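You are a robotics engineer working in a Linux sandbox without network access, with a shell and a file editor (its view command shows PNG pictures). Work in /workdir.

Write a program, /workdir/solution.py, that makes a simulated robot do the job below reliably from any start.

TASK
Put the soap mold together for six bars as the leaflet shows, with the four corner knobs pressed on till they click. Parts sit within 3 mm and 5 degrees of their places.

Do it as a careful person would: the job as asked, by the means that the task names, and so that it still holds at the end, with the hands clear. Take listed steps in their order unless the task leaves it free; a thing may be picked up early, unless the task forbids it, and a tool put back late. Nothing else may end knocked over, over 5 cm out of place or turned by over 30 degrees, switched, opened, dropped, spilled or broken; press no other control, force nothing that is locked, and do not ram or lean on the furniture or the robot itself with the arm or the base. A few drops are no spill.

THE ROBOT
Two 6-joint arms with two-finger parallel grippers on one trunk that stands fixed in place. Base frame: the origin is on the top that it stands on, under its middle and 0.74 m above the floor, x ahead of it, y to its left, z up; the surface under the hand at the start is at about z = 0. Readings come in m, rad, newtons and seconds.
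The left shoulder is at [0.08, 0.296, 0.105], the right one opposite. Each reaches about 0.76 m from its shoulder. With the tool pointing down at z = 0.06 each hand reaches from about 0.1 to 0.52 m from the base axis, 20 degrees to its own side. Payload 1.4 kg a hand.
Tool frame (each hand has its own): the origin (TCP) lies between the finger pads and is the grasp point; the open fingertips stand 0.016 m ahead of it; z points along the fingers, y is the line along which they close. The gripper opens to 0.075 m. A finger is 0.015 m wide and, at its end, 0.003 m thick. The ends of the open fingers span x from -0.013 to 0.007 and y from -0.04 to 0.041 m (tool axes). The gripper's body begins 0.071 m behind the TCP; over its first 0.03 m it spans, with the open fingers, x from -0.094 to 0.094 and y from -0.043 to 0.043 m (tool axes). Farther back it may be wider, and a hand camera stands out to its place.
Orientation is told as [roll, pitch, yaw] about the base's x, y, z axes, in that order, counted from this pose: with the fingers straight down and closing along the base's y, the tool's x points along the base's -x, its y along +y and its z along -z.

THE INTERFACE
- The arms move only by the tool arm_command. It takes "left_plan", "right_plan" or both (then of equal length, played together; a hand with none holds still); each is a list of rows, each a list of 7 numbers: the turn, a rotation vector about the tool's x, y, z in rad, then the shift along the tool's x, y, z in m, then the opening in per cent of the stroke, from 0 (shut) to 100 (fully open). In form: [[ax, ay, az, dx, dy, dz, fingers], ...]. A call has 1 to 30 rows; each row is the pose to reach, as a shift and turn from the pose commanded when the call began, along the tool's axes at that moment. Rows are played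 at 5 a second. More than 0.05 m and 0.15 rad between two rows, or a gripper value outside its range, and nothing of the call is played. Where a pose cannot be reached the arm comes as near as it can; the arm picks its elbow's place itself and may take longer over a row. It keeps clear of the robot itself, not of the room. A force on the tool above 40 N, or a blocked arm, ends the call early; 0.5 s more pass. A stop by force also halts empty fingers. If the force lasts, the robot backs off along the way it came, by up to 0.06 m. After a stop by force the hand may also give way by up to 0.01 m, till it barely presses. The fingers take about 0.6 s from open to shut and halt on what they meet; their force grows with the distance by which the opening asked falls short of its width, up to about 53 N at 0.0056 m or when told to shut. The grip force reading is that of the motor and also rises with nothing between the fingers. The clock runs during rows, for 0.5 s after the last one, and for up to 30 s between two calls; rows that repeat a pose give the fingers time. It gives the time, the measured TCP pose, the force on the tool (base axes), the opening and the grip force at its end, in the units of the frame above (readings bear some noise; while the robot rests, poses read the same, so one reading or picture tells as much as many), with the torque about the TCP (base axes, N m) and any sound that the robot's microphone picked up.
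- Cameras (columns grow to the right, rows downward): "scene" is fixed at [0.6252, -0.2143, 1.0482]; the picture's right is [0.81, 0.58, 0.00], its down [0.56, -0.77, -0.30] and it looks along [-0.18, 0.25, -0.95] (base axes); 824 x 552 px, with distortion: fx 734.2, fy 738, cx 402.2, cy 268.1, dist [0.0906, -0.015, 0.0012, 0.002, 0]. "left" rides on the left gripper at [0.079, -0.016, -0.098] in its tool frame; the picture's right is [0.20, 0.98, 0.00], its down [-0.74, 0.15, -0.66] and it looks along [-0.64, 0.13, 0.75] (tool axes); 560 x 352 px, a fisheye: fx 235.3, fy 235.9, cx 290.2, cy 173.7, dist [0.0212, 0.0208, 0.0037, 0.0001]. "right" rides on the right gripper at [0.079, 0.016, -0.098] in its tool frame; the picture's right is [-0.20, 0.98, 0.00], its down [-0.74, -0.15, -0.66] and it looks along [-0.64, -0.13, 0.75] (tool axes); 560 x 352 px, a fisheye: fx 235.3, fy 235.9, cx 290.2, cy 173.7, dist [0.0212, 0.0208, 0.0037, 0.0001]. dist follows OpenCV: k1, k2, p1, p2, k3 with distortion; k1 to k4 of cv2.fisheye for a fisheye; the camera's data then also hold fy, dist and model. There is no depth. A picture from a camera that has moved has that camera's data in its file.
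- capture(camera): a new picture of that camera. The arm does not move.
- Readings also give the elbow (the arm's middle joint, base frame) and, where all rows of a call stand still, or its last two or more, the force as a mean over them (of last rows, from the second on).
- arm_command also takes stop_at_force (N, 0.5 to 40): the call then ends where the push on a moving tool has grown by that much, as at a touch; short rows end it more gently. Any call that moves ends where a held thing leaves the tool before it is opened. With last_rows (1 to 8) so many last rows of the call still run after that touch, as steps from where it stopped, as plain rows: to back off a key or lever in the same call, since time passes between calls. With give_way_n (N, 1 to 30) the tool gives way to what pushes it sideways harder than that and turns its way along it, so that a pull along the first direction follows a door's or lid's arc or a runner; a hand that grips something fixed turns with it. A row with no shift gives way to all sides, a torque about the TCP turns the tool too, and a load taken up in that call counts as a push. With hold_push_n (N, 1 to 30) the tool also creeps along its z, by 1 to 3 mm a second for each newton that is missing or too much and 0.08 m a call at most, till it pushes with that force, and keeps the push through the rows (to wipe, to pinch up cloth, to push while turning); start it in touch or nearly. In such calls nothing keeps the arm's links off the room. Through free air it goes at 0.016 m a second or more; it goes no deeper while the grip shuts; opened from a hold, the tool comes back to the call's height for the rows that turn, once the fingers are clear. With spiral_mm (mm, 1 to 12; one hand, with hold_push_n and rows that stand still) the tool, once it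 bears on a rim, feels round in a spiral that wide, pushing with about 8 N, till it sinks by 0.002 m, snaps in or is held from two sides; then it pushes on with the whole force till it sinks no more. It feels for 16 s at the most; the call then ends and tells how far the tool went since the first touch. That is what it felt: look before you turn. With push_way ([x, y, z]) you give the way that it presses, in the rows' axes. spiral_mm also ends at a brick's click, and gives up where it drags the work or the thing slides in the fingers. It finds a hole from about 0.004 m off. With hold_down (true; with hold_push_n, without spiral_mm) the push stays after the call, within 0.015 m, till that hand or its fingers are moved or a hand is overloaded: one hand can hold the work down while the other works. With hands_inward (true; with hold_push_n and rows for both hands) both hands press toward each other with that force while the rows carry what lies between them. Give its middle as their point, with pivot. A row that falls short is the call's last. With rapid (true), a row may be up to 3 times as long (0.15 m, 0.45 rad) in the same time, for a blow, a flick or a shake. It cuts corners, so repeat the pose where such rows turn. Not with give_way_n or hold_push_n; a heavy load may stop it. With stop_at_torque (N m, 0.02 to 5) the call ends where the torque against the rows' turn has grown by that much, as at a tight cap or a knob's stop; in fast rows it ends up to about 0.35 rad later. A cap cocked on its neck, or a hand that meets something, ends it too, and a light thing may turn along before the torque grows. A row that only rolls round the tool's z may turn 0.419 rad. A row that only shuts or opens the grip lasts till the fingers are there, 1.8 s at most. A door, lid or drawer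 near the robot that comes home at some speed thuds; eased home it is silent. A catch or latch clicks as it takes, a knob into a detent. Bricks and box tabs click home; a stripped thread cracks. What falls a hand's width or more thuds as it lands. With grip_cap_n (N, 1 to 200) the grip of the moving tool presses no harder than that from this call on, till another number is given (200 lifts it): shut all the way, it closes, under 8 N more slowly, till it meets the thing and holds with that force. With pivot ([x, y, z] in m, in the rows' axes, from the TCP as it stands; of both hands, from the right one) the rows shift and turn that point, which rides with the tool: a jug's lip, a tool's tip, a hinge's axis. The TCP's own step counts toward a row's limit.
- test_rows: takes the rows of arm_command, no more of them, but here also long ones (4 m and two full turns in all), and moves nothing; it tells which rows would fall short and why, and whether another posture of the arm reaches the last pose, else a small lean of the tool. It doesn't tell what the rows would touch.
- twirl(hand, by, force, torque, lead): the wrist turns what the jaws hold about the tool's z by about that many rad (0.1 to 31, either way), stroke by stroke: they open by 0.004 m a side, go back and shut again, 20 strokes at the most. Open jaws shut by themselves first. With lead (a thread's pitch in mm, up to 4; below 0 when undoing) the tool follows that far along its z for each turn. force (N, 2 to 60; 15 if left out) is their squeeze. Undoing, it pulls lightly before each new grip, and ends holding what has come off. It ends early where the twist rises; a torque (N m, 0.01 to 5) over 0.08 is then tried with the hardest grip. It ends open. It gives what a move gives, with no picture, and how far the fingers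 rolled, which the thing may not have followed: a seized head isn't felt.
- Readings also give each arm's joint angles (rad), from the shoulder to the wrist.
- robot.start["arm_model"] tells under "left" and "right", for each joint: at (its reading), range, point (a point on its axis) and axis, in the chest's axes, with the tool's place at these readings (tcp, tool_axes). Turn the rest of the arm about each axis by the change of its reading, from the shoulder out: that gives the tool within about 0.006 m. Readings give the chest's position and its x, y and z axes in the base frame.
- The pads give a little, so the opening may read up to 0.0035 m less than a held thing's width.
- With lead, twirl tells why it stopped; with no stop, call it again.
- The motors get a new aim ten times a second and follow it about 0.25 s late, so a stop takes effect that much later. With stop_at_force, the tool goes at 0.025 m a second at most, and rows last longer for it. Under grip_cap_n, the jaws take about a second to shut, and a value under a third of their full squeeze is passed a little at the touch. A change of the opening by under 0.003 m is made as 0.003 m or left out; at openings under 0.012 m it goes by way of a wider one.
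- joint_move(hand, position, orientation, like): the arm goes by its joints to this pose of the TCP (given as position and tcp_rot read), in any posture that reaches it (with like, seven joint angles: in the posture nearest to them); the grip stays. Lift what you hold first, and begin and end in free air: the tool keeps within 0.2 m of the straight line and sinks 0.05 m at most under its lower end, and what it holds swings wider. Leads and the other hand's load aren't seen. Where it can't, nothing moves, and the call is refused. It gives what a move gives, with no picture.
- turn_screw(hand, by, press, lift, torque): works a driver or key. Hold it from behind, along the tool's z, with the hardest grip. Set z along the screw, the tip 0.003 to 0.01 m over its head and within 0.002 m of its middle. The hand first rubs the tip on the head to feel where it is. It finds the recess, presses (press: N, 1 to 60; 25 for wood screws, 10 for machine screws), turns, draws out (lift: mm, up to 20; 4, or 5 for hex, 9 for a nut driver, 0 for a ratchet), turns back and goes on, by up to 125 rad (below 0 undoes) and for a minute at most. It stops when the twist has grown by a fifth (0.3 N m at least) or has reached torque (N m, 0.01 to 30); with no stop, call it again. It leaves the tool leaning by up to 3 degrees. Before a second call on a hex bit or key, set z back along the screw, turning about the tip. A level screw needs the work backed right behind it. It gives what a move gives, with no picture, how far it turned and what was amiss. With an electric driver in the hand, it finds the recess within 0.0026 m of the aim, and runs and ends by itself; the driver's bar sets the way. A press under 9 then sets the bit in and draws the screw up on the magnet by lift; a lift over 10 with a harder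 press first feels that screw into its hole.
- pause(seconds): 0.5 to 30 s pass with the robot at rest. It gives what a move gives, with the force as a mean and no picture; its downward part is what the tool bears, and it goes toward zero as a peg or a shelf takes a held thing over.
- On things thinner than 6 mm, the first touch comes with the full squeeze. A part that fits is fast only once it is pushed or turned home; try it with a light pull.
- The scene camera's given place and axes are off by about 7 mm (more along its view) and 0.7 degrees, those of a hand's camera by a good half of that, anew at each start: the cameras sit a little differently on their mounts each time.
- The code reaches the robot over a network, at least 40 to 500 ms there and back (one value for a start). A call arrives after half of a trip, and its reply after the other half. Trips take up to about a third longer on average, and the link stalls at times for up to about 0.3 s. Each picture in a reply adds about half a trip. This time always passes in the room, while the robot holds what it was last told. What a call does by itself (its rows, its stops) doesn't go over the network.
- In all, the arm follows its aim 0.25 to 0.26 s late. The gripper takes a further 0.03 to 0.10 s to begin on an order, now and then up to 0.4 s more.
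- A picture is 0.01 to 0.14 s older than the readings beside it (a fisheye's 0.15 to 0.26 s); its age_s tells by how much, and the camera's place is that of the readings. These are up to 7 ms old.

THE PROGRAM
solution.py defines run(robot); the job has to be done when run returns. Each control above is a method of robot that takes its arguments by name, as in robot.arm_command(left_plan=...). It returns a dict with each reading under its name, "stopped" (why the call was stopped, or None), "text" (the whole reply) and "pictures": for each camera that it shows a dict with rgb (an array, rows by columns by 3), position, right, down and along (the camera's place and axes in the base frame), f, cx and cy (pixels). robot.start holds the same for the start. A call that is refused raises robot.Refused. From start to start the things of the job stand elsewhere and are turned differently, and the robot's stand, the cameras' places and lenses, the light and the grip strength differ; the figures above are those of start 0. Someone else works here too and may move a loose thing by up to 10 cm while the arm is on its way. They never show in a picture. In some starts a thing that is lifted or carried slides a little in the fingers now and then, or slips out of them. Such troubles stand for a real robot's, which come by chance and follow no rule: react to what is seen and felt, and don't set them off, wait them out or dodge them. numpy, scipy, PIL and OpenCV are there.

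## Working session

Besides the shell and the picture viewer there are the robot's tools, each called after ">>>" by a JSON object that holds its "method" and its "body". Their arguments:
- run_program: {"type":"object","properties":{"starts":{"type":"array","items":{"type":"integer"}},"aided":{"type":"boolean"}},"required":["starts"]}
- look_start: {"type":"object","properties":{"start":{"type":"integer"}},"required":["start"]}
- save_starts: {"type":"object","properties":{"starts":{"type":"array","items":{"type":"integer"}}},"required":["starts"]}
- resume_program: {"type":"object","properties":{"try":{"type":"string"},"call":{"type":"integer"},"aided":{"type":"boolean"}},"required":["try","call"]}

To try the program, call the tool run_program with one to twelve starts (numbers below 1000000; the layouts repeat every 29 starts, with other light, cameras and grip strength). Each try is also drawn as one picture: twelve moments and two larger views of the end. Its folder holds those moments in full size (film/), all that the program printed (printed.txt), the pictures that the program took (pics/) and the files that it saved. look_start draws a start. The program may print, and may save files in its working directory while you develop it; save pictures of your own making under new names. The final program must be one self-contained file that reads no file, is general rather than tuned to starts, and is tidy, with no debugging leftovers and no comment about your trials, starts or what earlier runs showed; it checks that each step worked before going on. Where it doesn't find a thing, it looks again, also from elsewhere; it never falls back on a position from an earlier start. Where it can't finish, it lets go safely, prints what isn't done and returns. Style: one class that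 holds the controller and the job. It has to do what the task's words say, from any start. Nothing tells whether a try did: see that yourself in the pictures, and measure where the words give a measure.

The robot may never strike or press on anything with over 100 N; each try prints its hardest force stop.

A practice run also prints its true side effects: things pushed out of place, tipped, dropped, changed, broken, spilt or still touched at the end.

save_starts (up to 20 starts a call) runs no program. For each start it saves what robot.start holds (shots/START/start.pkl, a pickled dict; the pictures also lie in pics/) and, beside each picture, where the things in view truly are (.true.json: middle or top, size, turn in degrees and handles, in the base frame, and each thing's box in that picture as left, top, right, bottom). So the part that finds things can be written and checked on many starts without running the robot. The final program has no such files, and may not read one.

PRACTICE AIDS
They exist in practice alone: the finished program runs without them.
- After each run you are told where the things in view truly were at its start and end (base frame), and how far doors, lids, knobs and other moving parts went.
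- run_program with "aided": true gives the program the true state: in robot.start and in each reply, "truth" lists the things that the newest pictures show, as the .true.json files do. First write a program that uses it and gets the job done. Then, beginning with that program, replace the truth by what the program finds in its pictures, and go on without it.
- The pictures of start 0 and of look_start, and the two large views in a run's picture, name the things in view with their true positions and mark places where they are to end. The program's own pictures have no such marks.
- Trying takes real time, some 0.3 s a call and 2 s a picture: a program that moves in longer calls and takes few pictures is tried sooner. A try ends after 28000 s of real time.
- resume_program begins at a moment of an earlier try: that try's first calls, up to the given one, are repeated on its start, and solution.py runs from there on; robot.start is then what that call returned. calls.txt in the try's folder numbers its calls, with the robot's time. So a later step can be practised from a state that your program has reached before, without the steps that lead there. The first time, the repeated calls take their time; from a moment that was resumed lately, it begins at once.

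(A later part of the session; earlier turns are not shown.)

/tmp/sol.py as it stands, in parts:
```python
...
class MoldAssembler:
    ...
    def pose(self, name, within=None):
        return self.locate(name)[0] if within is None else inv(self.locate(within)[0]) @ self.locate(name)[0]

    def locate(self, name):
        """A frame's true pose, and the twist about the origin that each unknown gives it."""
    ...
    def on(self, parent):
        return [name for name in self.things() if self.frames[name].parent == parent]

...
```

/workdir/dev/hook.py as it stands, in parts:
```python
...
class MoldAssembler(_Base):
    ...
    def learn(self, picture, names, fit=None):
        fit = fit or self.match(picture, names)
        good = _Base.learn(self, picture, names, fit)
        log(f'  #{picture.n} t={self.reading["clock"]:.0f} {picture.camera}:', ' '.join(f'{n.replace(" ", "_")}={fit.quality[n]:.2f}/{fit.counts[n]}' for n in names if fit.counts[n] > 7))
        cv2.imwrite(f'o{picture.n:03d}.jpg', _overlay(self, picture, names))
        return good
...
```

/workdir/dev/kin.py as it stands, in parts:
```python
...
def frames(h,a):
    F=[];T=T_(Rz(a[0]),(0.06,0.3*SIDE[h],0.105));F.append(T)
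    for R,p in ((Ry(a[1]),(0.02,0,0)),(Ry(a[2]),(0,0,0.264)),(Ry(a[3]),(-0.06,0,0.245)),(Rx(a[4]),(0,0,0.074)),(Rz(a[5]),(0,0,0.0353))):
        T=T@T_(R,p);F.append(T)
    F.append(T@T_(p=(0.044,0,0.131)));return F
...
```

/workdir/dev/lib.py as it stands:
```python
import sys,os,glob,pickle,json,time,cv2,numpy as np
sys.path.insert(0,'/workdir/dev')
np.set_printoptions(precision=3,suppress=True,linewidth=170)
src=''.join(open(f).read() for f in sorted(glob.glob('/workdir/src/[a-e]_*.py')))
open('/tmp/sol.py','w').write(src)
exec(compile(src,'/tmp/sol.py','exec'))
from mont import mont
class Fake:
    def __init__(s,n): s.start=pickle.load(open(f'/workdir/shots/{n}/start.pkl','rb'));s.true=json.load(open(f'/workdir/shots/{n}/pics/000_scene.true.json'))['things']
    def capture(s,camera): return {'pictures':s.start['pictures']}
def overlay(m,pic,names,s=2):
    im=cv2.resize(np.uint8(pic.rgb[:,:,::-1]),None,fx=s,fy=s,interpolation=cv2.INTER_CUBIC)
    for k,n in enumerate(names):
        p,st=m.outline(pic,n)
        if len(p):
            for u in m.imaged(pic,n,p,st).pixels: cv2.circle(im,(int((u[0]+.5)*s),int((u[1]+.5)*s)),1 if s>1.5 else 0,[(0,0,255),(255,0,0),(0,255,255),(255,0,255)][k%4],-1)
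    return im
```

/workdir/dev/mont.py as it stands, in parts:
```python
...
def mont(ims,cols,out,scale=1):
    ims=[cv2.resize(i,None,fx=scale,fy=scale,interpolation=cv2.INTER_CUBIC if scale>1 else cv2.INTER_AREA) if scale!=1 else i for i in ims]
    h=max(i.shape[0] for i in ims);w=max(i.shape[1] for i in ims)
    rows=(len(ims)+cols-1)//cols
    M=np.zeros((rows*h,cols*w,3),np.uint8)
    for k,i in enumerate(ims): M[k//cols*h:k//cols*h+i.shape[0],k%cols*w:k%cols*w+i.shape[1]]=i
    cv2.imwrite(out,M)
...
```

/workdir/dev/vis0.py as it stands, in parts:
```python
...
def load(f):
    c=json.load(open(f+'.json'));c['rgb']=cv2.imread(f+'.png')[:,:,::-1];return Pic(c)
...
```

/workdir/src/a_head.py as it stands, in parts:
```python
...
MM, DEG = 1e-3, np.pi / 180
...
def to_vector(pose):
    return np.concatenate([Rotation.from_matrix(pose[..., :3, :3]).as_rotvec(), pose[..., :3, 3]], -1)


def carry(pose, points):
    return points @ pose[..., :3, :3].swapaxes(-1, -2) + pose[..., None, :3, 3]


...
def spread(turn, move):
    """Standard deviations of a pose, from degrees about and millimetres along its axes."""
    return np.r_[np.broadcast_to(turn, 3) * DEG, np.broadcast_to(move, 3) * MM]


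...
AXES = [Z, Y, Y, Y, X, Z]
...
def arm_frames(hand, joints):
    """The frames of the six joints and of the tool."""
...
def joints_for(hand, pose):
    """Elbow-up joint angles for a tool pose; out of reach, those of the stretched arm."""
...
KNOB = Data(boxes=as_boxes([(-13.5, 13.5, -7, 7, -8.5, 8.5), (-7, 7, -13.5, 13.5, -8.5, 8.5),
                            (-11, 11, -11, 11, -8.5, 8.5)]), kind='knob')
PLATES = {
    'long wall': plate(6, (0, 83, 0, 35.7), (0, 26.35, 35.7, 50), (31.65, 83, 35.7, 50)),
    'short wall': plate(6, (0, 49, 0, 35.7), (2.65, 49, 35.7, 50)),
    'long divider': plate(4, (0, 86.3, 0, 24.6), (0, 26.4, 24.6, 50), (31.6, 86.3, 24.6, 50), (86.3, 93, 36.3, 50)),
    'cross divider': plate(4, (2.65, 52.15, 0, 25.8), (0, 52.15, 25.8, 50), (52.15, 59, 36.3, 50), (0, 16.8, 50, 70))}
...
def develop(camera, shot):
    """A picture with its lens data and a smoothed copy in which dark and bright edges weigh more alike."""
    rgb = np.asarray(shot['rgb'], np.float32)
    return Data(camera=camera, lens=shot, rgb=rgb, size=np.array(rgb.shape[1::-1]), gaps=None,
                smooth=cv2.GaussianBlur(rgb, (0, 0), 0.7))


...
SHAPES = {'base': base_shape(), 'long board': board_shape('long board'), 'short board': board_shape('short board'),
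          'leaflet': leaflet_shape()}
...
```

```bash
cd /workdir/runs/011_start2 && cat log.txt; ls; head -5 calls.txt
```

```text
  #3 t=5 left camera: left_fingers=0.96/153
  #6 t=9 right camera: right_fingers=0.96/170
> survey #6 t=9 []
> park #6 t=9 ['left']
> park #6 t=9 ['right']
  #7 t=9 scene: base=0.87/361
  #7 t=9 scene: long_board=0.82/312 long_wall_0=0.92/106 long_wall_1=0.93/106 long_divider_2=0.90/119
  #7 t=9 scene: short_board=0.82/353 short_wall_0=0.94/67 short_wall_1=0.92/65 cross_divider_2=0.90/75 cross_divider_3=0.90/71
  #7 t=9 scene: leaflet=0.91/146
     base [0.314 0.215 0.   ] 178.5
     long board [ 0.397 -0.094 -0.   ] -91.3
     short board [ 0.389  0.486 -0.   ] -90.2
     leaflet [0.625 0.24  0.   ] -90.4
     bias left [0. 0. 0. 0. 0. 0.]
     bias right [0. 0. 0. 0. 0. 0.]
> bring_base #7 t=9 []
> reach_for #7 t=9 ['left', 'base', 0.05, 0.05]
> park #7 t=9 ['right']
  #10 t=26 left camera: base=0.84/604 long_board=0.85/54 long_divider_2=0.70/17
  #12 t=28 left camera: base=0.80/491
> close_on #14 t=31 ['left', 'base', 0.024]
> park #19 t=42 ['left']
  #22 t=51 scene: base=0.86/358
     base [0.323 0.188 0.   ] -167.1
     long board [ 0.397 -0.096 -0.   ] -91.2
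     short board [ 0.388  0.485 -0.   ] -90.1
     leaflet [0.624 0.238 0.   ] -90.3
     bias left [ 1.9 -0.5  0.8  2.7 -2.   0.8]
     bias right [0. 0. 0. 0. 0. 0.]
> bring_board #22 t=51 []
     base [0.323 0.188 0.   ] -167.1
     long board [ 0.397 -0.096 -0.   ] -91.2
     short board [ 0.388  0.485 -0.   ] -90.1
     leaflet [0.624 0.238 0.   ] -90.3
     bias left [ 1.9 -0.5  0.8  2.7 -2.   0.8]
     bias right [0. 0. 0. 0. 0. 0.]
> fit_plate #22 t=51 ['long wall']
> reach_for #22 t=51 ['left', 'long wall 0', 0.034]
> park #22 t=51 ['right']
  #25 t=59 left camera: long_board=0.81/246 long_wall_0=0.83/145 long_wall_1=0.89/145 long_divider_2=0.80/176
  #27 t=61 left camera: long_board=0.82/250 long_wall_0=0.85/150 long_wall_1=0.85/139 long_divider_2=0.79/172
> close_on #29 t=65 ['left', 'long wall 0', 0.006]
> insert #33 t=72 ['left', 'long wall 0']
> park #33 t=72 ['right']
  #36 t=80 left camera: base=0.79/342 long_wall_0=0.86/80
  #40 t=84 left camera: base=0.81/454 long_wall_0=0.88/77
   aligned [[-82.7, 0.4, 55.5], [83.3, 0.3, 55.8]]
  #42 t=85 left camera: base=0.81/452 long_wall_0=0.87/78
   aligned [[-82.5, 0.4, 55.7], [83.5, 0.3, 56.4]]
  #44 t=87 left camera: base=0.81/450 long_wall_0=0.88/78
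   aligned [[-82.5, 0.4, 55.8], [83.5, 0.3, 56.9]]
   down 0 [[-82.3, 0.6, 45.0], [83.7, 0.6, 46.3]]
   down 0 [[-82.7, 0.2, 34.8], [83.3, 0.2, 36.1]]
   down 0 [[-83.1, -0.4, 24.2], [82.9, -0.8, 24.8]]
   down 0 [[-82.9, -0.2, 14.0], [83.1, -0.4, 15.1]]
   down 0 [[-83.3, 0.0, 3.2], [82.7, -0.3, 3.8]]
   down 0 [[-82.7, -0.3, 1.3], [83.3, -0.3, 3.2]]
  #52 t=108 left camera: base=0.76/742 long_wall_0=0.65/9
   down 1 [[-81.8, 0.3, 3.9], [84.0, -2.8, -3.5]]
  #53 t=108 left camera: base=0.75/740 long_wall_0=0.53/8
   end [[-81.8, 0.3, 3.8], [84.0, -2.9, -4.1]]
     base [0.321 0.185 0.   ] -166.7
     long board [ 0.397 -0.098 -0.   ] -90.8
     short board [ 0.384  0.482 -0.   ] -89.7
     leaflet [0.622 0.238 0.   ] -89.9
     bias left [ 0.6 -0.3  0.5  2.4 -1.7 -0.5]
     bias right [0. 0. 0. 0. 0. 0.]
> fit_plate #56 t=114 ['long wall']
> reach_for #56 t=114 ['left', 'long wall 1', 0.034]
> park #56 t=114 ['right']
  #58 t=119 left camera: long_board=0.77/292 long_wall_1=0.88/145 long_divider_2=0.92/141
  #60 t=121 left camera: long_board=0.78/315 long_wall_1=0.86/146 long_divider_2=0.86/146
> close_on #62 t=125 ['left', 'long wall 1', 0.006]
> insert #66 t=131 ['left', 'long wall 1']
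> park #66 t=131 ['right']
  #69 t=139 left camera: base=0.81/459 long_wall_0=0.92/113 long_wall_1=0.88/79
  #72 t=142 left camera: base=0.81/509 long_wall_0=0.91/113 long_wall_1=0.88/76
   aligned [[-82.2, 0.2, 55.3], [83.8, 0.4, 53.4]]
  #74 t=144 left camera: base=0.81/510 long_wall_0=0.89/112 long_wall_1=0.88/75
   aligned [[-82.5, -0.1, 54.9], [83.5, -0.3, 53.1]]
  #78 t=147 left camera: base=0.81/509 long_wall_0=0.92/112 long_wall_1=0.87/75
   aligned [[-82.9, -0.3, 56.2], [83.1, -0.0, 55.9]]
   down 0 [[-82.2, 0.2, 49.8], [83.8, 0.3, 50.3]]
   down 0 [[-82.7, -0.1, 49.4], [83.3, -0.9, 51.4]]
  #82 t=159 left camera: base=0.80/555 long_wall_0=0.88/112 long_wall_1=0.86/59
   down 1 [[-80.2, 0.3, 40.5], [85.7, 1.5, 43.4]]
   down 0 [[-80.1, 0.2, 33.3], [85.9, 1.2, 36.0]]
   down 0 [[-80.4, 0.1, 26.1], [85.6, 1.0, 29.0]]
   down 0 [[-80.3, 0.2, 19.1], [85.7, 1.0, 22.0]]
   down 0 [[-79.9, 0.2, 14.6], [86.0, 1.1, 17.5]]
   down 0 [[-80.1, 0.1, 14.2], [85.9, 0.8, 17.0]]
  #89 t=178 left camera: base=0.76/650 long_wall_0=0.85/112 long_wall_1=0.69/10
   down 1 [[-78.6, -0.7, 6.3], [87.4, 2.3, 4.7]]
   down 0 [[-78.4, -1.3, 4.7], [87.5, 1.2, 7.0]]
  look failed ('base',)
Traceback (most recent call last):
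  File "solution.py", line 1289, in run
    m.run()
    ~~~~~^^
  File "solution.py", line 1205, in run
    self.fit_plate(kind)
    ~~~~~~~~~~~~~~^^^^^^
  File "solution.py", line 1276, in g
    r = f(self, *a, **k)
  File "solution.py", line 1156, in fit_plate
    self.insert(hand, part, seat)
    ~~~~~~~~~~~^^^^^^^^^^^^^^^^^^
  File "solution.py", line 1276, in g
    r = f(self, *a, **k)
  File "solution.py", line 1185, in insert
    self.look(hand, 'base')
    ~~~~~~~~~^^^^^^^^^^^^^^
  File "solution.py", line 1267, in look
    return _Base.look(self, hand, *needed, **kw)
           ~~~~~~~~~~^^^^^^^^^^^^^^^^^^^^^^^^^^^
  File "solution.py", line 774, in look
    raise RuntimeError(f'the {missing[0]} is not where it was expected')
RuntimeError: the long wall 1 is not where it was expected

calls 95 clock 187.2 cpu 15.211451876
calls.txt
fail_left.jpg
fail_right.jpg
fail_scene.jpg
film
film.png
log.txt
o003.jpg
o006.jpg
o007.jpg
o010.jpg
o012.jpg
o022.jpg
o025.jpg
o027.jpg
o036.jpg
o040.jpg
o042.jpg
o044.jpg
o052.jpg
o053.jpg
o058.jpg
o060.jpg
o069.jpg
o072.jpg
o074.jpg
o078.jpg
o082.jpg
o089.jpg
pic_003.pkl
pic_006.pkl
pic_007.pkl
pic_010.pkl
pic_012.pkl
pic_022.pkl
pic_025.pkl
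pic_027.pkl
pic_036.pkl
pic_040.pkl
pic_042.pkl
pic_044.pkl
pic_052.pkl
pic_053.pkl
pic_058.pkl
pic_060.pkl
pic_069.pkl
pic_072.pkl
pic_074.pkl
pic_078.pkl
pic_082.pkl
pic_089.pkl
pic_092.pkl
pics
printed.txt
solution.py
state_003.pkl
state_006.pkl
state_007.pkl
state_010.pkl
state_012.pkl
state_022.pkl
state_025.pkl
state_027.pkl
state_036.pkl
state_040.pkl
state_042.pkl
state_044.pkl
state_052.pkl
state_053.pkl
state_058.pkl
state_060.pkl
state_069.pkl
state_072.pkl
state_074.pkl
state_078.pkl
state_082.pkl
state_089.pkl
state_092.pkl
1 0.8 s joint_move
2 5.3 s arm_command
3 5.4 s capture
4 6.4 s joint_move
5 9.2 s arm_command
```

View /workdir/runs/011_start2/film.png

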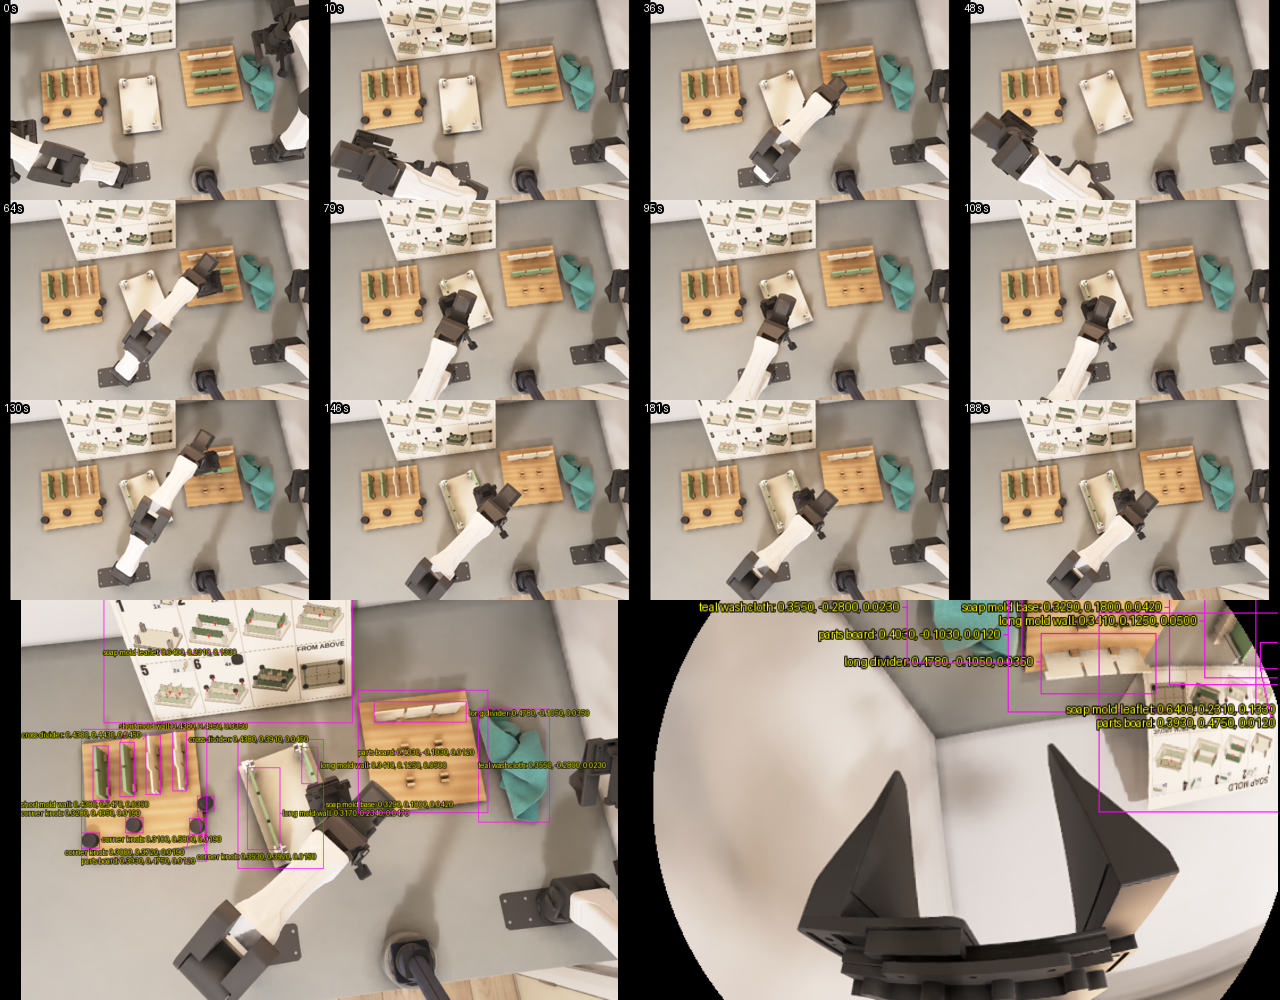

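```bash
cd /workdir/runs/011_start2 && python3 ../../dev/mont.py 2 0.8 o027.jpg o044.jpg o052.jpg o078.jpg o082.jpg o089.jpg
```

```text
(no output)
```

View /workdir/dev/m.png

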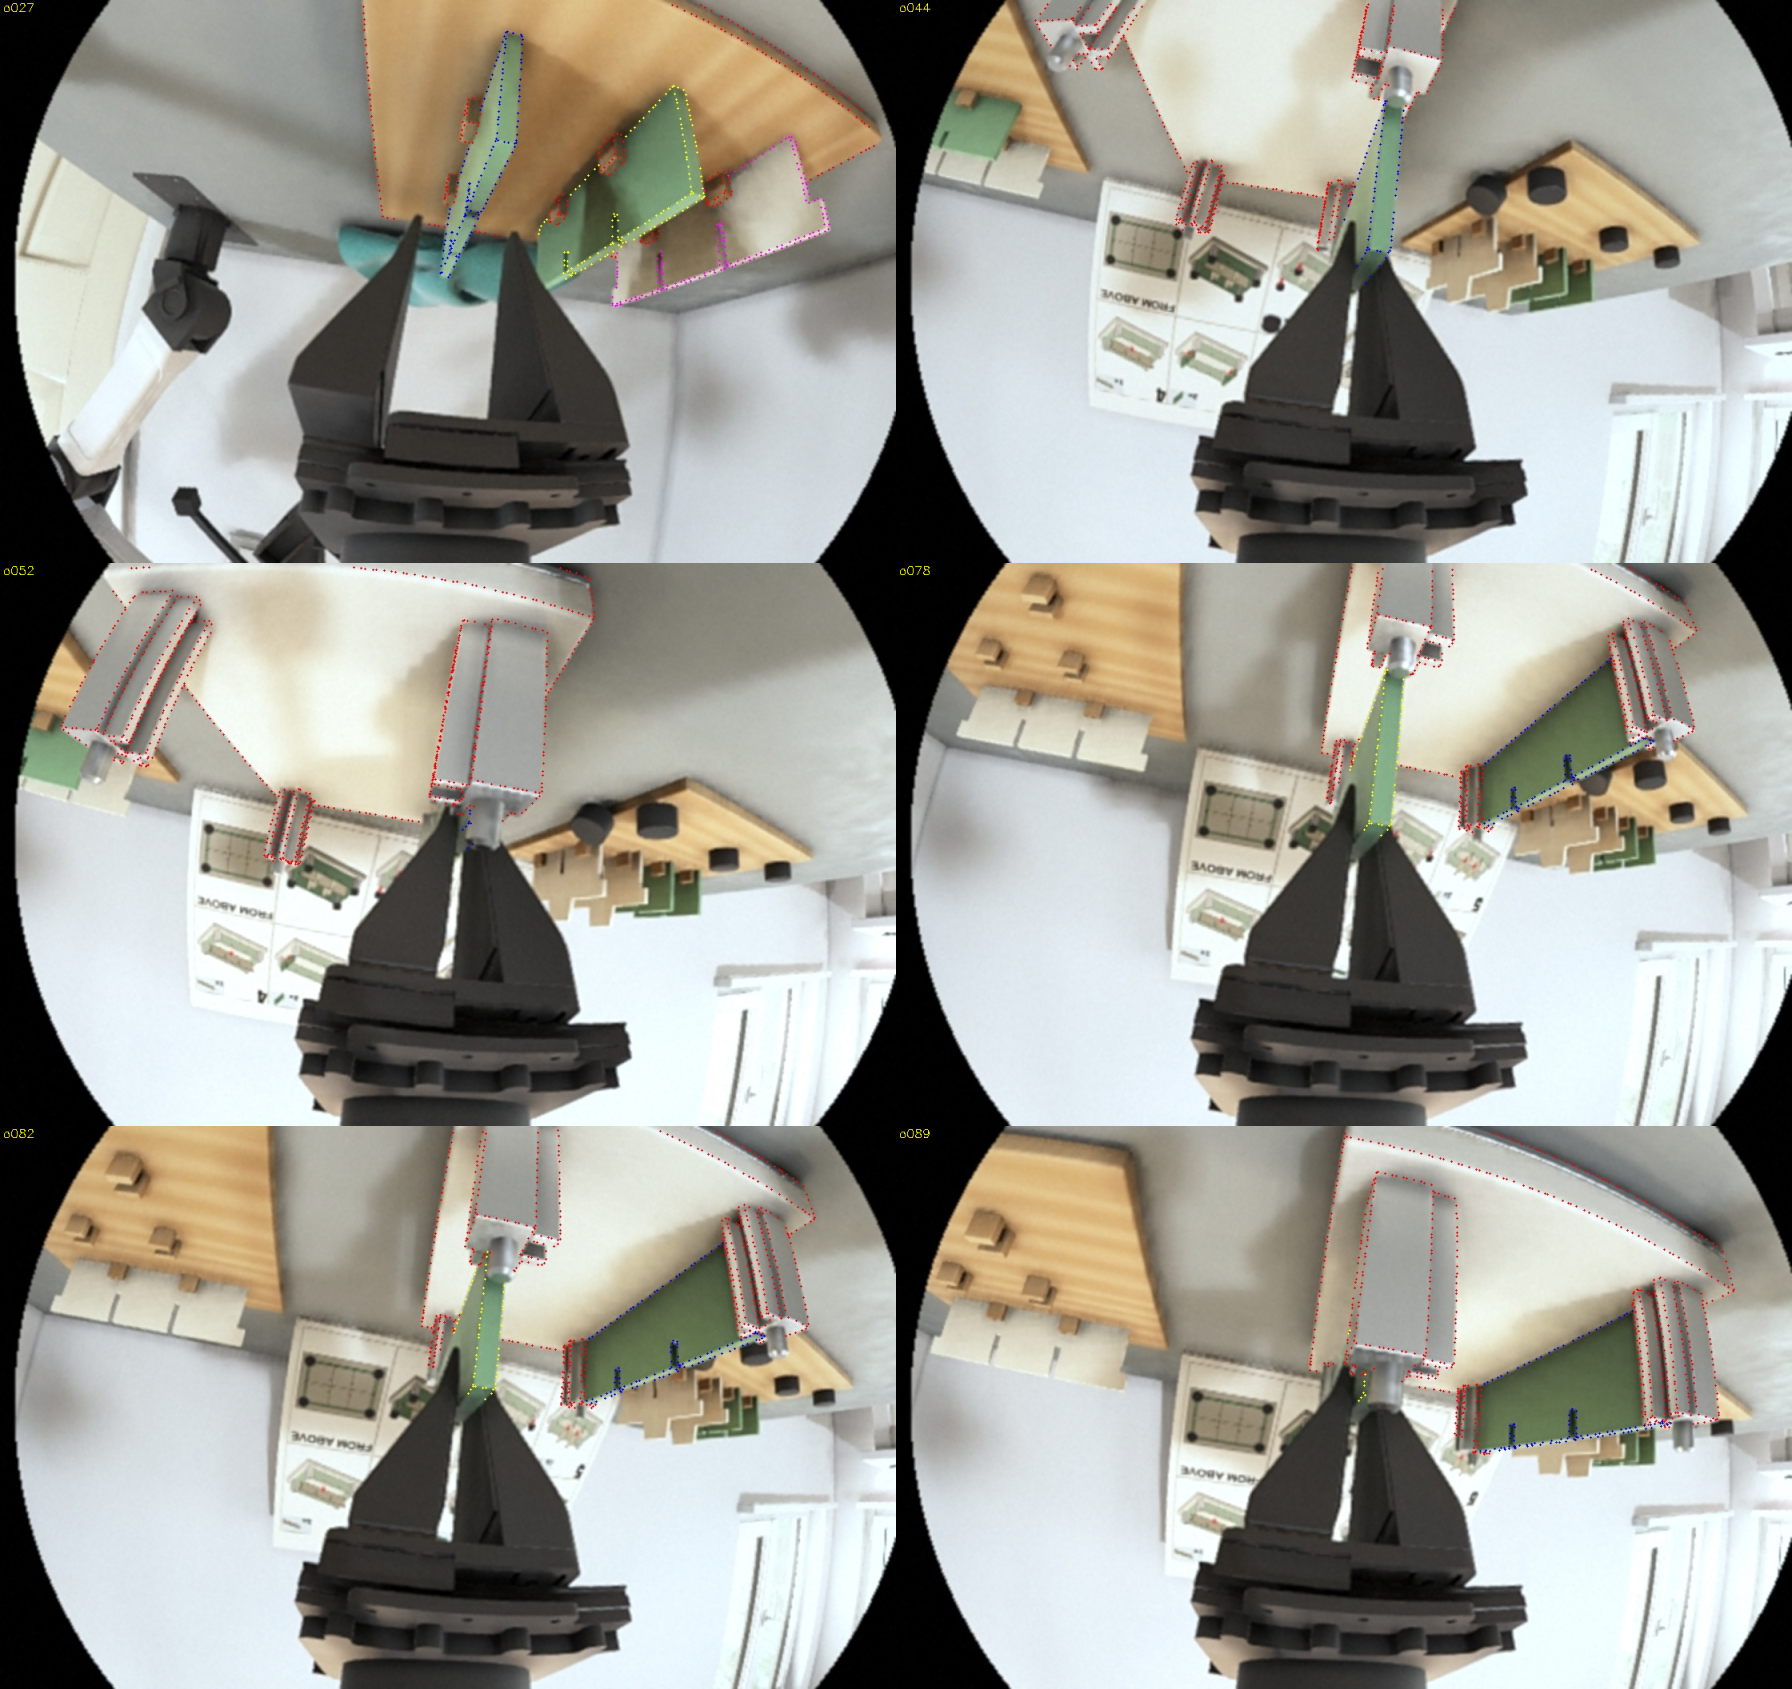

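```bash
cd /workdir && cat >> dev/lib.py <<'EOF'
def replay(run,n):
    """the assembler as it was before the picture of call n was matched"""
    d=glob.glob(f'/workdir/runs/{run:03d}_*')[0]
    m=MoldAssembler.__new__(MoldAssembler);m.__dict__.update(pickle.load(open(f'{d}/state_{n:03d}.pkl','rb')))
    for k,f in m.frames.items():
        s=f.shape; f.shape=None if s is None else {'P':PLATES,'S':SHAPES,'K':{0:KNOB}}[s[0]][s[1]]
    cam,lens,names=pickle.load(open(f'{d}/pic_{n:03d}.pkl','rb'))
    return m,develop(cam.split()[0],lens),names
def relcov(m,a,b,pt):
    (A,ta),(B,tb)=m.locate(a),m.locate(b);t=ta-tb;p=carry(A,np.array([pt]))[0]
    J=B[:3,:3].T@(t[3:]+np.cross(t[:3].T,p).T);return np.sqrt(np.diag(J@m.cov@J.T))
EOF
cat > dev/r1.py <<'EOF'
from lib import *
run=int(sys.argv[1])
for n in map(int,sys.argv[2:]):
    m,pic,names=replay(run,n);hand=pic.camera.split()[0]
    part=m.on(hand)[0];h=m.frames[part].shape.half
    a=to_vector(m.pose(part,hand));m.learn(pic,names);b=to_vector(m.pose(part,hand))
    print(n,part,'inhand',(m.state[m.frames[part].slot]/spread(1,1)).round(2),'sd near',(relcov(m,part,'base',[-h,0,0])/MM).round(2),'far',(relcov(m,part,'base',[h,0,0])/MM).round(2), 'cam',(m.state[m.frames[pic.camera].slot]/spread(1,1)).round(1))
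EOF
cd dev; export OMP_NUM_THREADS=1 OPENBLAS_NUM_THREADS=1; python3 r1.py 11 36 40 42 44 52 69 72 74 78 82 89; grep -c . ../runs/011_start2/calls.txt
```

```text
36 long wall 0 inhand [0. 0. 0. 0. 0. 0.] sd near [3.7  3.48 4.83] far [3.71 4.   5.58] cam [ 0.  0.  0. -0. -0.  0.]
40 long wall 0 inhand [ 0.14 -0.1  -0.    0.68 -0.71  0.21] sd near [1.59 1.43 1.79] far [1.59 1.97 3.86] cam [ 0.  -0.   0.   0.1 -0.1 -0.1]
42 long wall 0 inhand [ 0.21 -0.31 -0.07  0.55 -0.8   0.59] sd near [1.15 0.8  1.29] far [1.15 1.17 3.26] cam [ 0.  -0.   0.   0.   0.1  0. ]
44 long wall 0 inhand [ 0.28 -0.36 -0.12  0.61 -0.86  0.73] sd near [1.11 0.79 1.27] far [1.11 1.15 3.14] cam [ 0.  -0.  -0.  -0.   0.1  0. ]
52 long wall 0 inhand [ 0.32 -0.48 -0.15  0.59 -0.89  0.91] sd near [2.07 1.98 2.15] far [2.06 2.55 4.  ] cam [ 0.  -0.  -0.  -0.   0.1  0. ]
69 long wall 1 inhand [0. 0. 0. 0. 0. 0.] sd near [3.42 3.53 4.63] far [3.43 3.88 5.12] cam [ 0.  0. -0. -0.  0. -0.]
72 long wall 1 inhand [-0.32  1.46  0.08 -0.85 -0.21 -1.85] sd near [1.6  1.62 1.82] far [1.6  2.16 3.82] cam [ 0.  -0.  -0.   0.2  0.1  0. ]
74 long wall 1 inhand [-0.51  1.86  0.12 -0.06 -0.09 -2.63] sd near [1.18 0.96 1.33] far [1.18 1.36 3.3 ] cam [ 0.  -0.  -0.   0.2  0.1  0.1]
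78 long wall 1 inhand [-0.62  2.09  0.15  0.27 -0.03 -3.17] sd near [1.22 1.09 1.41] far [1.22 1.47 3.25] cam [ 0.  -0.  -0.   0.2  0.1  0.2]
82 long wall 1 inhand [-0.68  2.38  0.2   0.53  0.09 -3.75] sd near [1.52 1.56 1.73] far [1.51 1.97 3.43] cam [ 0.  -0.  -0.   0.2  0.2  0.1]
89 long wall 1 inhand [-0.74  2.5   0.19  0.72  0.08 -3.88] sd near [1.86 2.01 1.97] far [1.85 2.44 3.64] cam [ 0.  -0.  -0.   0.2  0.1  0. ]
95
```

```bash
cd /workdir/dev; sed -i 's/develop(cam.split()\[0\],lens)/develop(cam,lens)/' lib.py; export OMP_NUM_THREADS=1 OPENBLAS_NUM_THREADS=1; python3 r1.py 11 36 40 42 44 52 69 72 74 78 82 89
cat > r2.py <<'EOF'
from lib import *
from mont import crop
run=int(sys.argv[1]);ims=[]
x0,y0,w,h=map(int,sys.argv[2].split(','))
for n in map(int,sys.argv[3:]):
    m,pic,names=replay(run,n);m.learn(pic,names)
    s=5;im=overlay(m,pic,names,s)[y0*s:(y0+h)*s,x0*s:(x0+w)*s];ims.append(im)
mont(ims,len(ims),'/workdir/dev/m.png')
EOF
python3 r2.py 11 235,20,100,190 69 72 78 82
```

```text
36 long wall 0 inhand [ 0.14 -0.1  -0.    0.68 -0.71  0.21] sd near [0.78 0.21 0.6 ] far [0.78 0.84 3.16] cam [-0.1 -0.1  0.1 -0.3  1.6 -6. ]
40 long wall 0 inhand [ 0.21 -0.31 -0.07  0.55 -0.8   0.59] sd near [0.82 0.18 0.51] far [0.82 0.76 2.98] cam [-0.1 -0.1  0.1 -0.3  1.6 -6. ]
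42 long wall 0 inhand [ 0.28 -0.36 -0.12  0.61 -0.86  0.73] sd near [0.77 0.17 0.48] far [0.77 0.74 2.85] cam [-0.1 -0.1  0.1 -0.3  1.6 -6. ]
44 long wall 0 inhand [ 0.32 -0.48 -0.15  0.59 -0.89  0.91] sd near [0.77 0.17 0.47] far [0.77 0.71 2.76] cam [-0.1 -0.1  0.1 -0.3  1.6 -6. ]
52 long wall 0 inhand [ 0.32 -0.47 -0.14  0.57 -0.88  0.9 ] sd near [0.97 0.55 1.15] far [0.97 0.89 2.95] cam [-0.1 -0.1  0.1 -0.3  1.6 -6. ]
69 long wall 1 inhand [-0.32  1.46  0.08 -0.85 -0.21 -1.85] sd near [0.73 0.21 0.5 ] far [0.7  1.06 3.18] cam [-0.1 -0.1  0.1 -0.1  1.7 -6. ]
72 long wall 1 inhand [-0.51  1.86  0.12 -0.06 -0.09 -2.63] sd near [0.78 0.19 0.42] far [0.77 0.85 3.  ] cam [-0.1 -0.1  0.1 -0.1  1.6 -6. ]
74 long wall 1 inhand [-0.62  2.09  0.15  0.27 -0.03 -3.17] sd near [0.71 0.18 0.4 ] far [0.7  0.82 2.87] cam [-0.1 -0.1  0.1 -0.1  1.6 -6. ]
78 long wall 1 inhand [-0.68  2.38  0.2   0.53  0.09 -3.75] sd near [0.7  0.18 0.38] far [0.7  0.81 2.77] cam [-0.1 -0.1  0.1 -0.1  1.6 -6. ]
82 long wall 1 inhand [-0.74  2.5   0.19  0.72  0.08 -3.88] sd near [0.85 0.22 0.35] far [0.85 0.82 2.74] cam [-0.1 -0.1  0.1 -0.1  1.6 -6. ]
89 long wall 1 inhand [-0.74  2.51  0.19  0.71  0.08 -3.89] sd near [1.03 0.57 1.11] far [1.04 0.98 2.93] cam [-0.1 -0.1  0.1 -0.1  1.7 -6. ]
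```

View /workdir/dev/m.png

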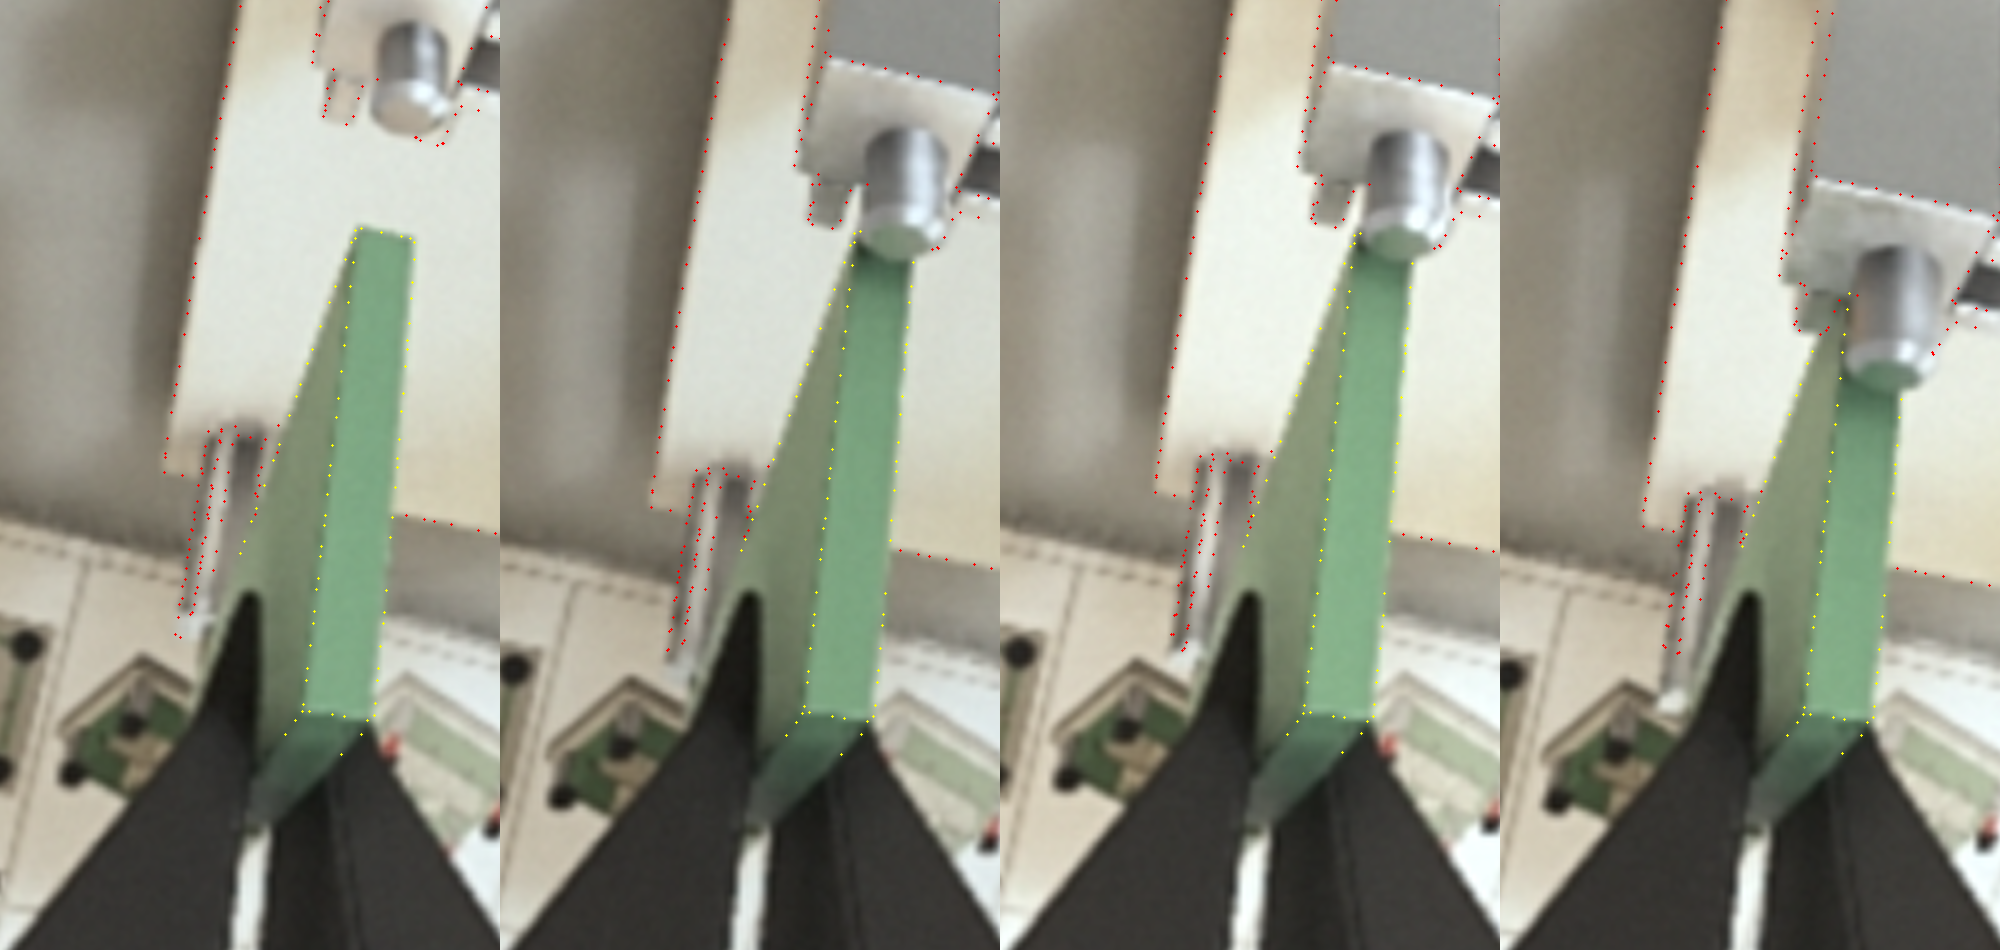

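```bash
cd /workdir/dev; cat > k1.py <<'EOF'
from lib import *
rows=[]
for f in sorted(glob.glob('/workdir/runs/011_*/state_*.pkl')):
    n=int(f[-7:-4]);m,pic,names=replay(11,n)
    if 'left' not in m.command: continue
    q=m.joints['left'];qc=joints_for('left',m.command['left']);L=arm_frames('left',q)
    ax=L[range(6),:3,AXES];J=np.c_[ax,np.cross(ax,L[6,:3,3]-L[:6,:3,3])]
    w=np.r_[m.reading['left_moment'],m.reading.get('left_mean force',m.reading['left_force'])]
    print(n,((qc-q)*1000).round(1),(J@w).round(2),np.round(w[3:],1))
    rows.append((qc-q,J@w))
d,t=np.array(rows).swapaxes(0,1)
for j in range(6):
    A=np.c_[d[:,j],np.ones(len(d))];c=np.linalg.lstsq(A,t[:,j],rcond=None)[0];print(j,c,np.std(A@c-t[:,j]))
print(m.reading['text'])
EOF
export OMP_NUM_THREADS=1 OPENBLAS_NUM_THREADS=1; python3 k1.py
```

```text
3 [-3.  -2.3  3.2 -0.5 -5.7 -2.2] [ 0.31 -0.08 -0.41 -0.31 -0.23  0.05] [-1.1  1.5  1.1]
6 [-0.3 -2.3  3.2 -0.5 -2.1 -0.1] [ 0.15 -0.05 -0.21 -0.16 -0.1   0.01] [-0.5  0.7  0.6]
7 [-0.3 -2.3  3.2 -0.5 -2.1 -0.1] [ 0.15 -0.05 -0.21 -0.16 -0.1   0.01] [-0.5  0.7  0.6]
10 [ 1.1  1.5  4.3 -3.6  2.7  8.3] [ 0.19 -0.26 -0.62 -0.24 -0.2   0.06] [ 1.5 -0.1  1.5]
12 [-4.  -0.8  2.8 -5.   6.9 -2.7] [ 0.1  -0.45 -1.   -0.42 -0.14  0.08] [ 1.6 -1.   2.1]
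22 [  3.8  -5.1  10.9 -12.3   1.   -4.1] [-0.26 -0.25 -0.87 -0.47  0.22 -0.07] [1.7 0.2 2.8]
25 [-6.7  8.5 -3.6 -1.7  3.5 -1.2] [-0.07  0.25  1.1   0.88 -0.02 -0.11] [-2.3  2.8 -0.6]
27 [ 3.3  0.5  4.5 -6.7 -0.2 -1. ] [-0.07 -0.43 -0.86 -0.54  0.06  0.05] [ 1.2 -1.8  1. ]
36 [  0.5  -4.8   2.5 -10.6 -10.    1.7] [-0.17  0.02 -0.19 -0.13  0.14 -0.03] [ 0.3 -0.9  0.4]
40 [-2.6 -5.1  1.2 -8.6 -9.5 -1.4] [ 0.01  0.13 -0.   -0.07  0.04 -0.01] [ 0.7 -0.2 -0.2]
42 [-1.   0.5 -2.  -6.2 -4.8 -1.9] [ 0.07  0.05 -0.24 -0.23 -0.04  0.01] [ 1.4 -0.   0.1]
44 [-0.6 -1.6 -1.1 -6.2 -2.9 -3.2] [ 0.33  0.39  0.85  0.35 -0.14  0.03] [-0.   1.4 -2.1]
52 [  3.8  14.7  20.8 -36.7  -1.6  -0.3] [-0.26 -1.09 -1.27  0.38  0.14 -0.03] [-4.2  0.   7.1]
53 [  3.8  14.7  20.8 -36.7  -1.6  -0.3] [-0.26 -1.09 -1.27  0.38  0.14 -0.03] [-4.2  0.   7.1]
58 [-3.8  7.5 -4.9  5.4  3.4  7.5] [-0.4   0.95  2.12  1.68  0.07 -0.25] [-5.2  4.3 -2.1]
60 [ -0.9  -1.   14.7 -14.    4.6   2.2] [ 0.51 -0.94 -1.19 -0.68 -0.05  0.04] [ 2.3 -1.1  2. ]
69 [-2.7 -5.7  1.5 -6.  -9.1 -7.8] [ 0.    0.04 -0.33 -0.27 -0.   -0.02] [ 1.1 -0.9  0.2]
72 [ -4.9  -2.2   1.2  -7.3 -11.6  -3.5] [-0.06 -0.2  -0.41 -0.2   0.03 -0.02] [ 0.4 -0.6  0.8]
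74 [ -5.9  -4.3   1.6  -4.9 -13.   -5.7] [ 0.27  0.01 -0.36 -0.34 -0.13 -0.05] [ 1.8 -0.4 -0. ]
78 [ 0.6 -6.9  0.5  0.5 -7.2  0.9] [ 0.13  0.24  0.05 -0.12  0.01  0.  ] [ 1.  -0.2 -0.7]
82 [-0.7 -2.6  2.   0.1  9.7  3.6] [-0.06  0.16  0.08 -0.05  0.05 -0.05] [ 0.  -0.5 -0.5]
89 [-4.2 -6.1  0.1  5.1 -0.3 -2.4] [0.33 0.37 0.45 0.16 0.01 0.08] [ 1.   1.  -1.2]
92 [-3.5  6.9  6.8  0.6 14.4  1.9] [ 0.21 -0.42 -0.58 -0.07 -0.12  0.09] [1.  0.3 2. ]
0 [-24.221   0.02 ] 0.2119927201103878
1 [-33.602  -0.116] 0.42316181880973747
2 [-90.472   0.135] 0.5035317363353145
3 [ 1.665 -0.017] 0.4977142692655851
4 [-1.845 -0.02 ] 0.11528761813259845
5 [-3.925 -0.008] 0.06956744477108798
clock: 187.2
left_position: [0.2889, 0.1031, 0.0669]
left_tcp_rot: [-0.059, -0.695, 0.239]
left_force: [0.9, 0.5, 2.9]
left_mean force: [1.02, 0.3, 2.01]
left_moment: [0.04, 0.19, -0.06]
left_finger_gap: 0.0052
left_grip_force: 59.6
left_joint angles: [0.918, -0.117, 0.0, 2.234, 0.641, 2.166, 1.016]
left_elbow: [0.053, 0.309, 0.367]
right_position: [0.2494, -0.2984, 0.2642]
right_tcp_rot: [-0.002, -0.64, 0.007]
right_force: [-1.1, -0.3, 0.4]
right_mean force: [0.25, 0.17, 0.24]
right_moment: [0.0, -0.01, -0.01]
right_finger_gap: 0.075
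right_grip_force: 0.0
right_joint angles: [0.01, -0.553, 0.0, 1.71, 1.346, 1.574, 0.003]
right_elbow: [-0.059, -0.3009, 0.33]
left joints allow a turn about the tool's z of: [3.316, -1.047]
chest position: [0.0, -0.0001, 0.1049]
chest axes: [[1.0, 0.0, 0.0], [0.0, 1.0, 0.0], [0.0, 0.0, 1.0]]
```

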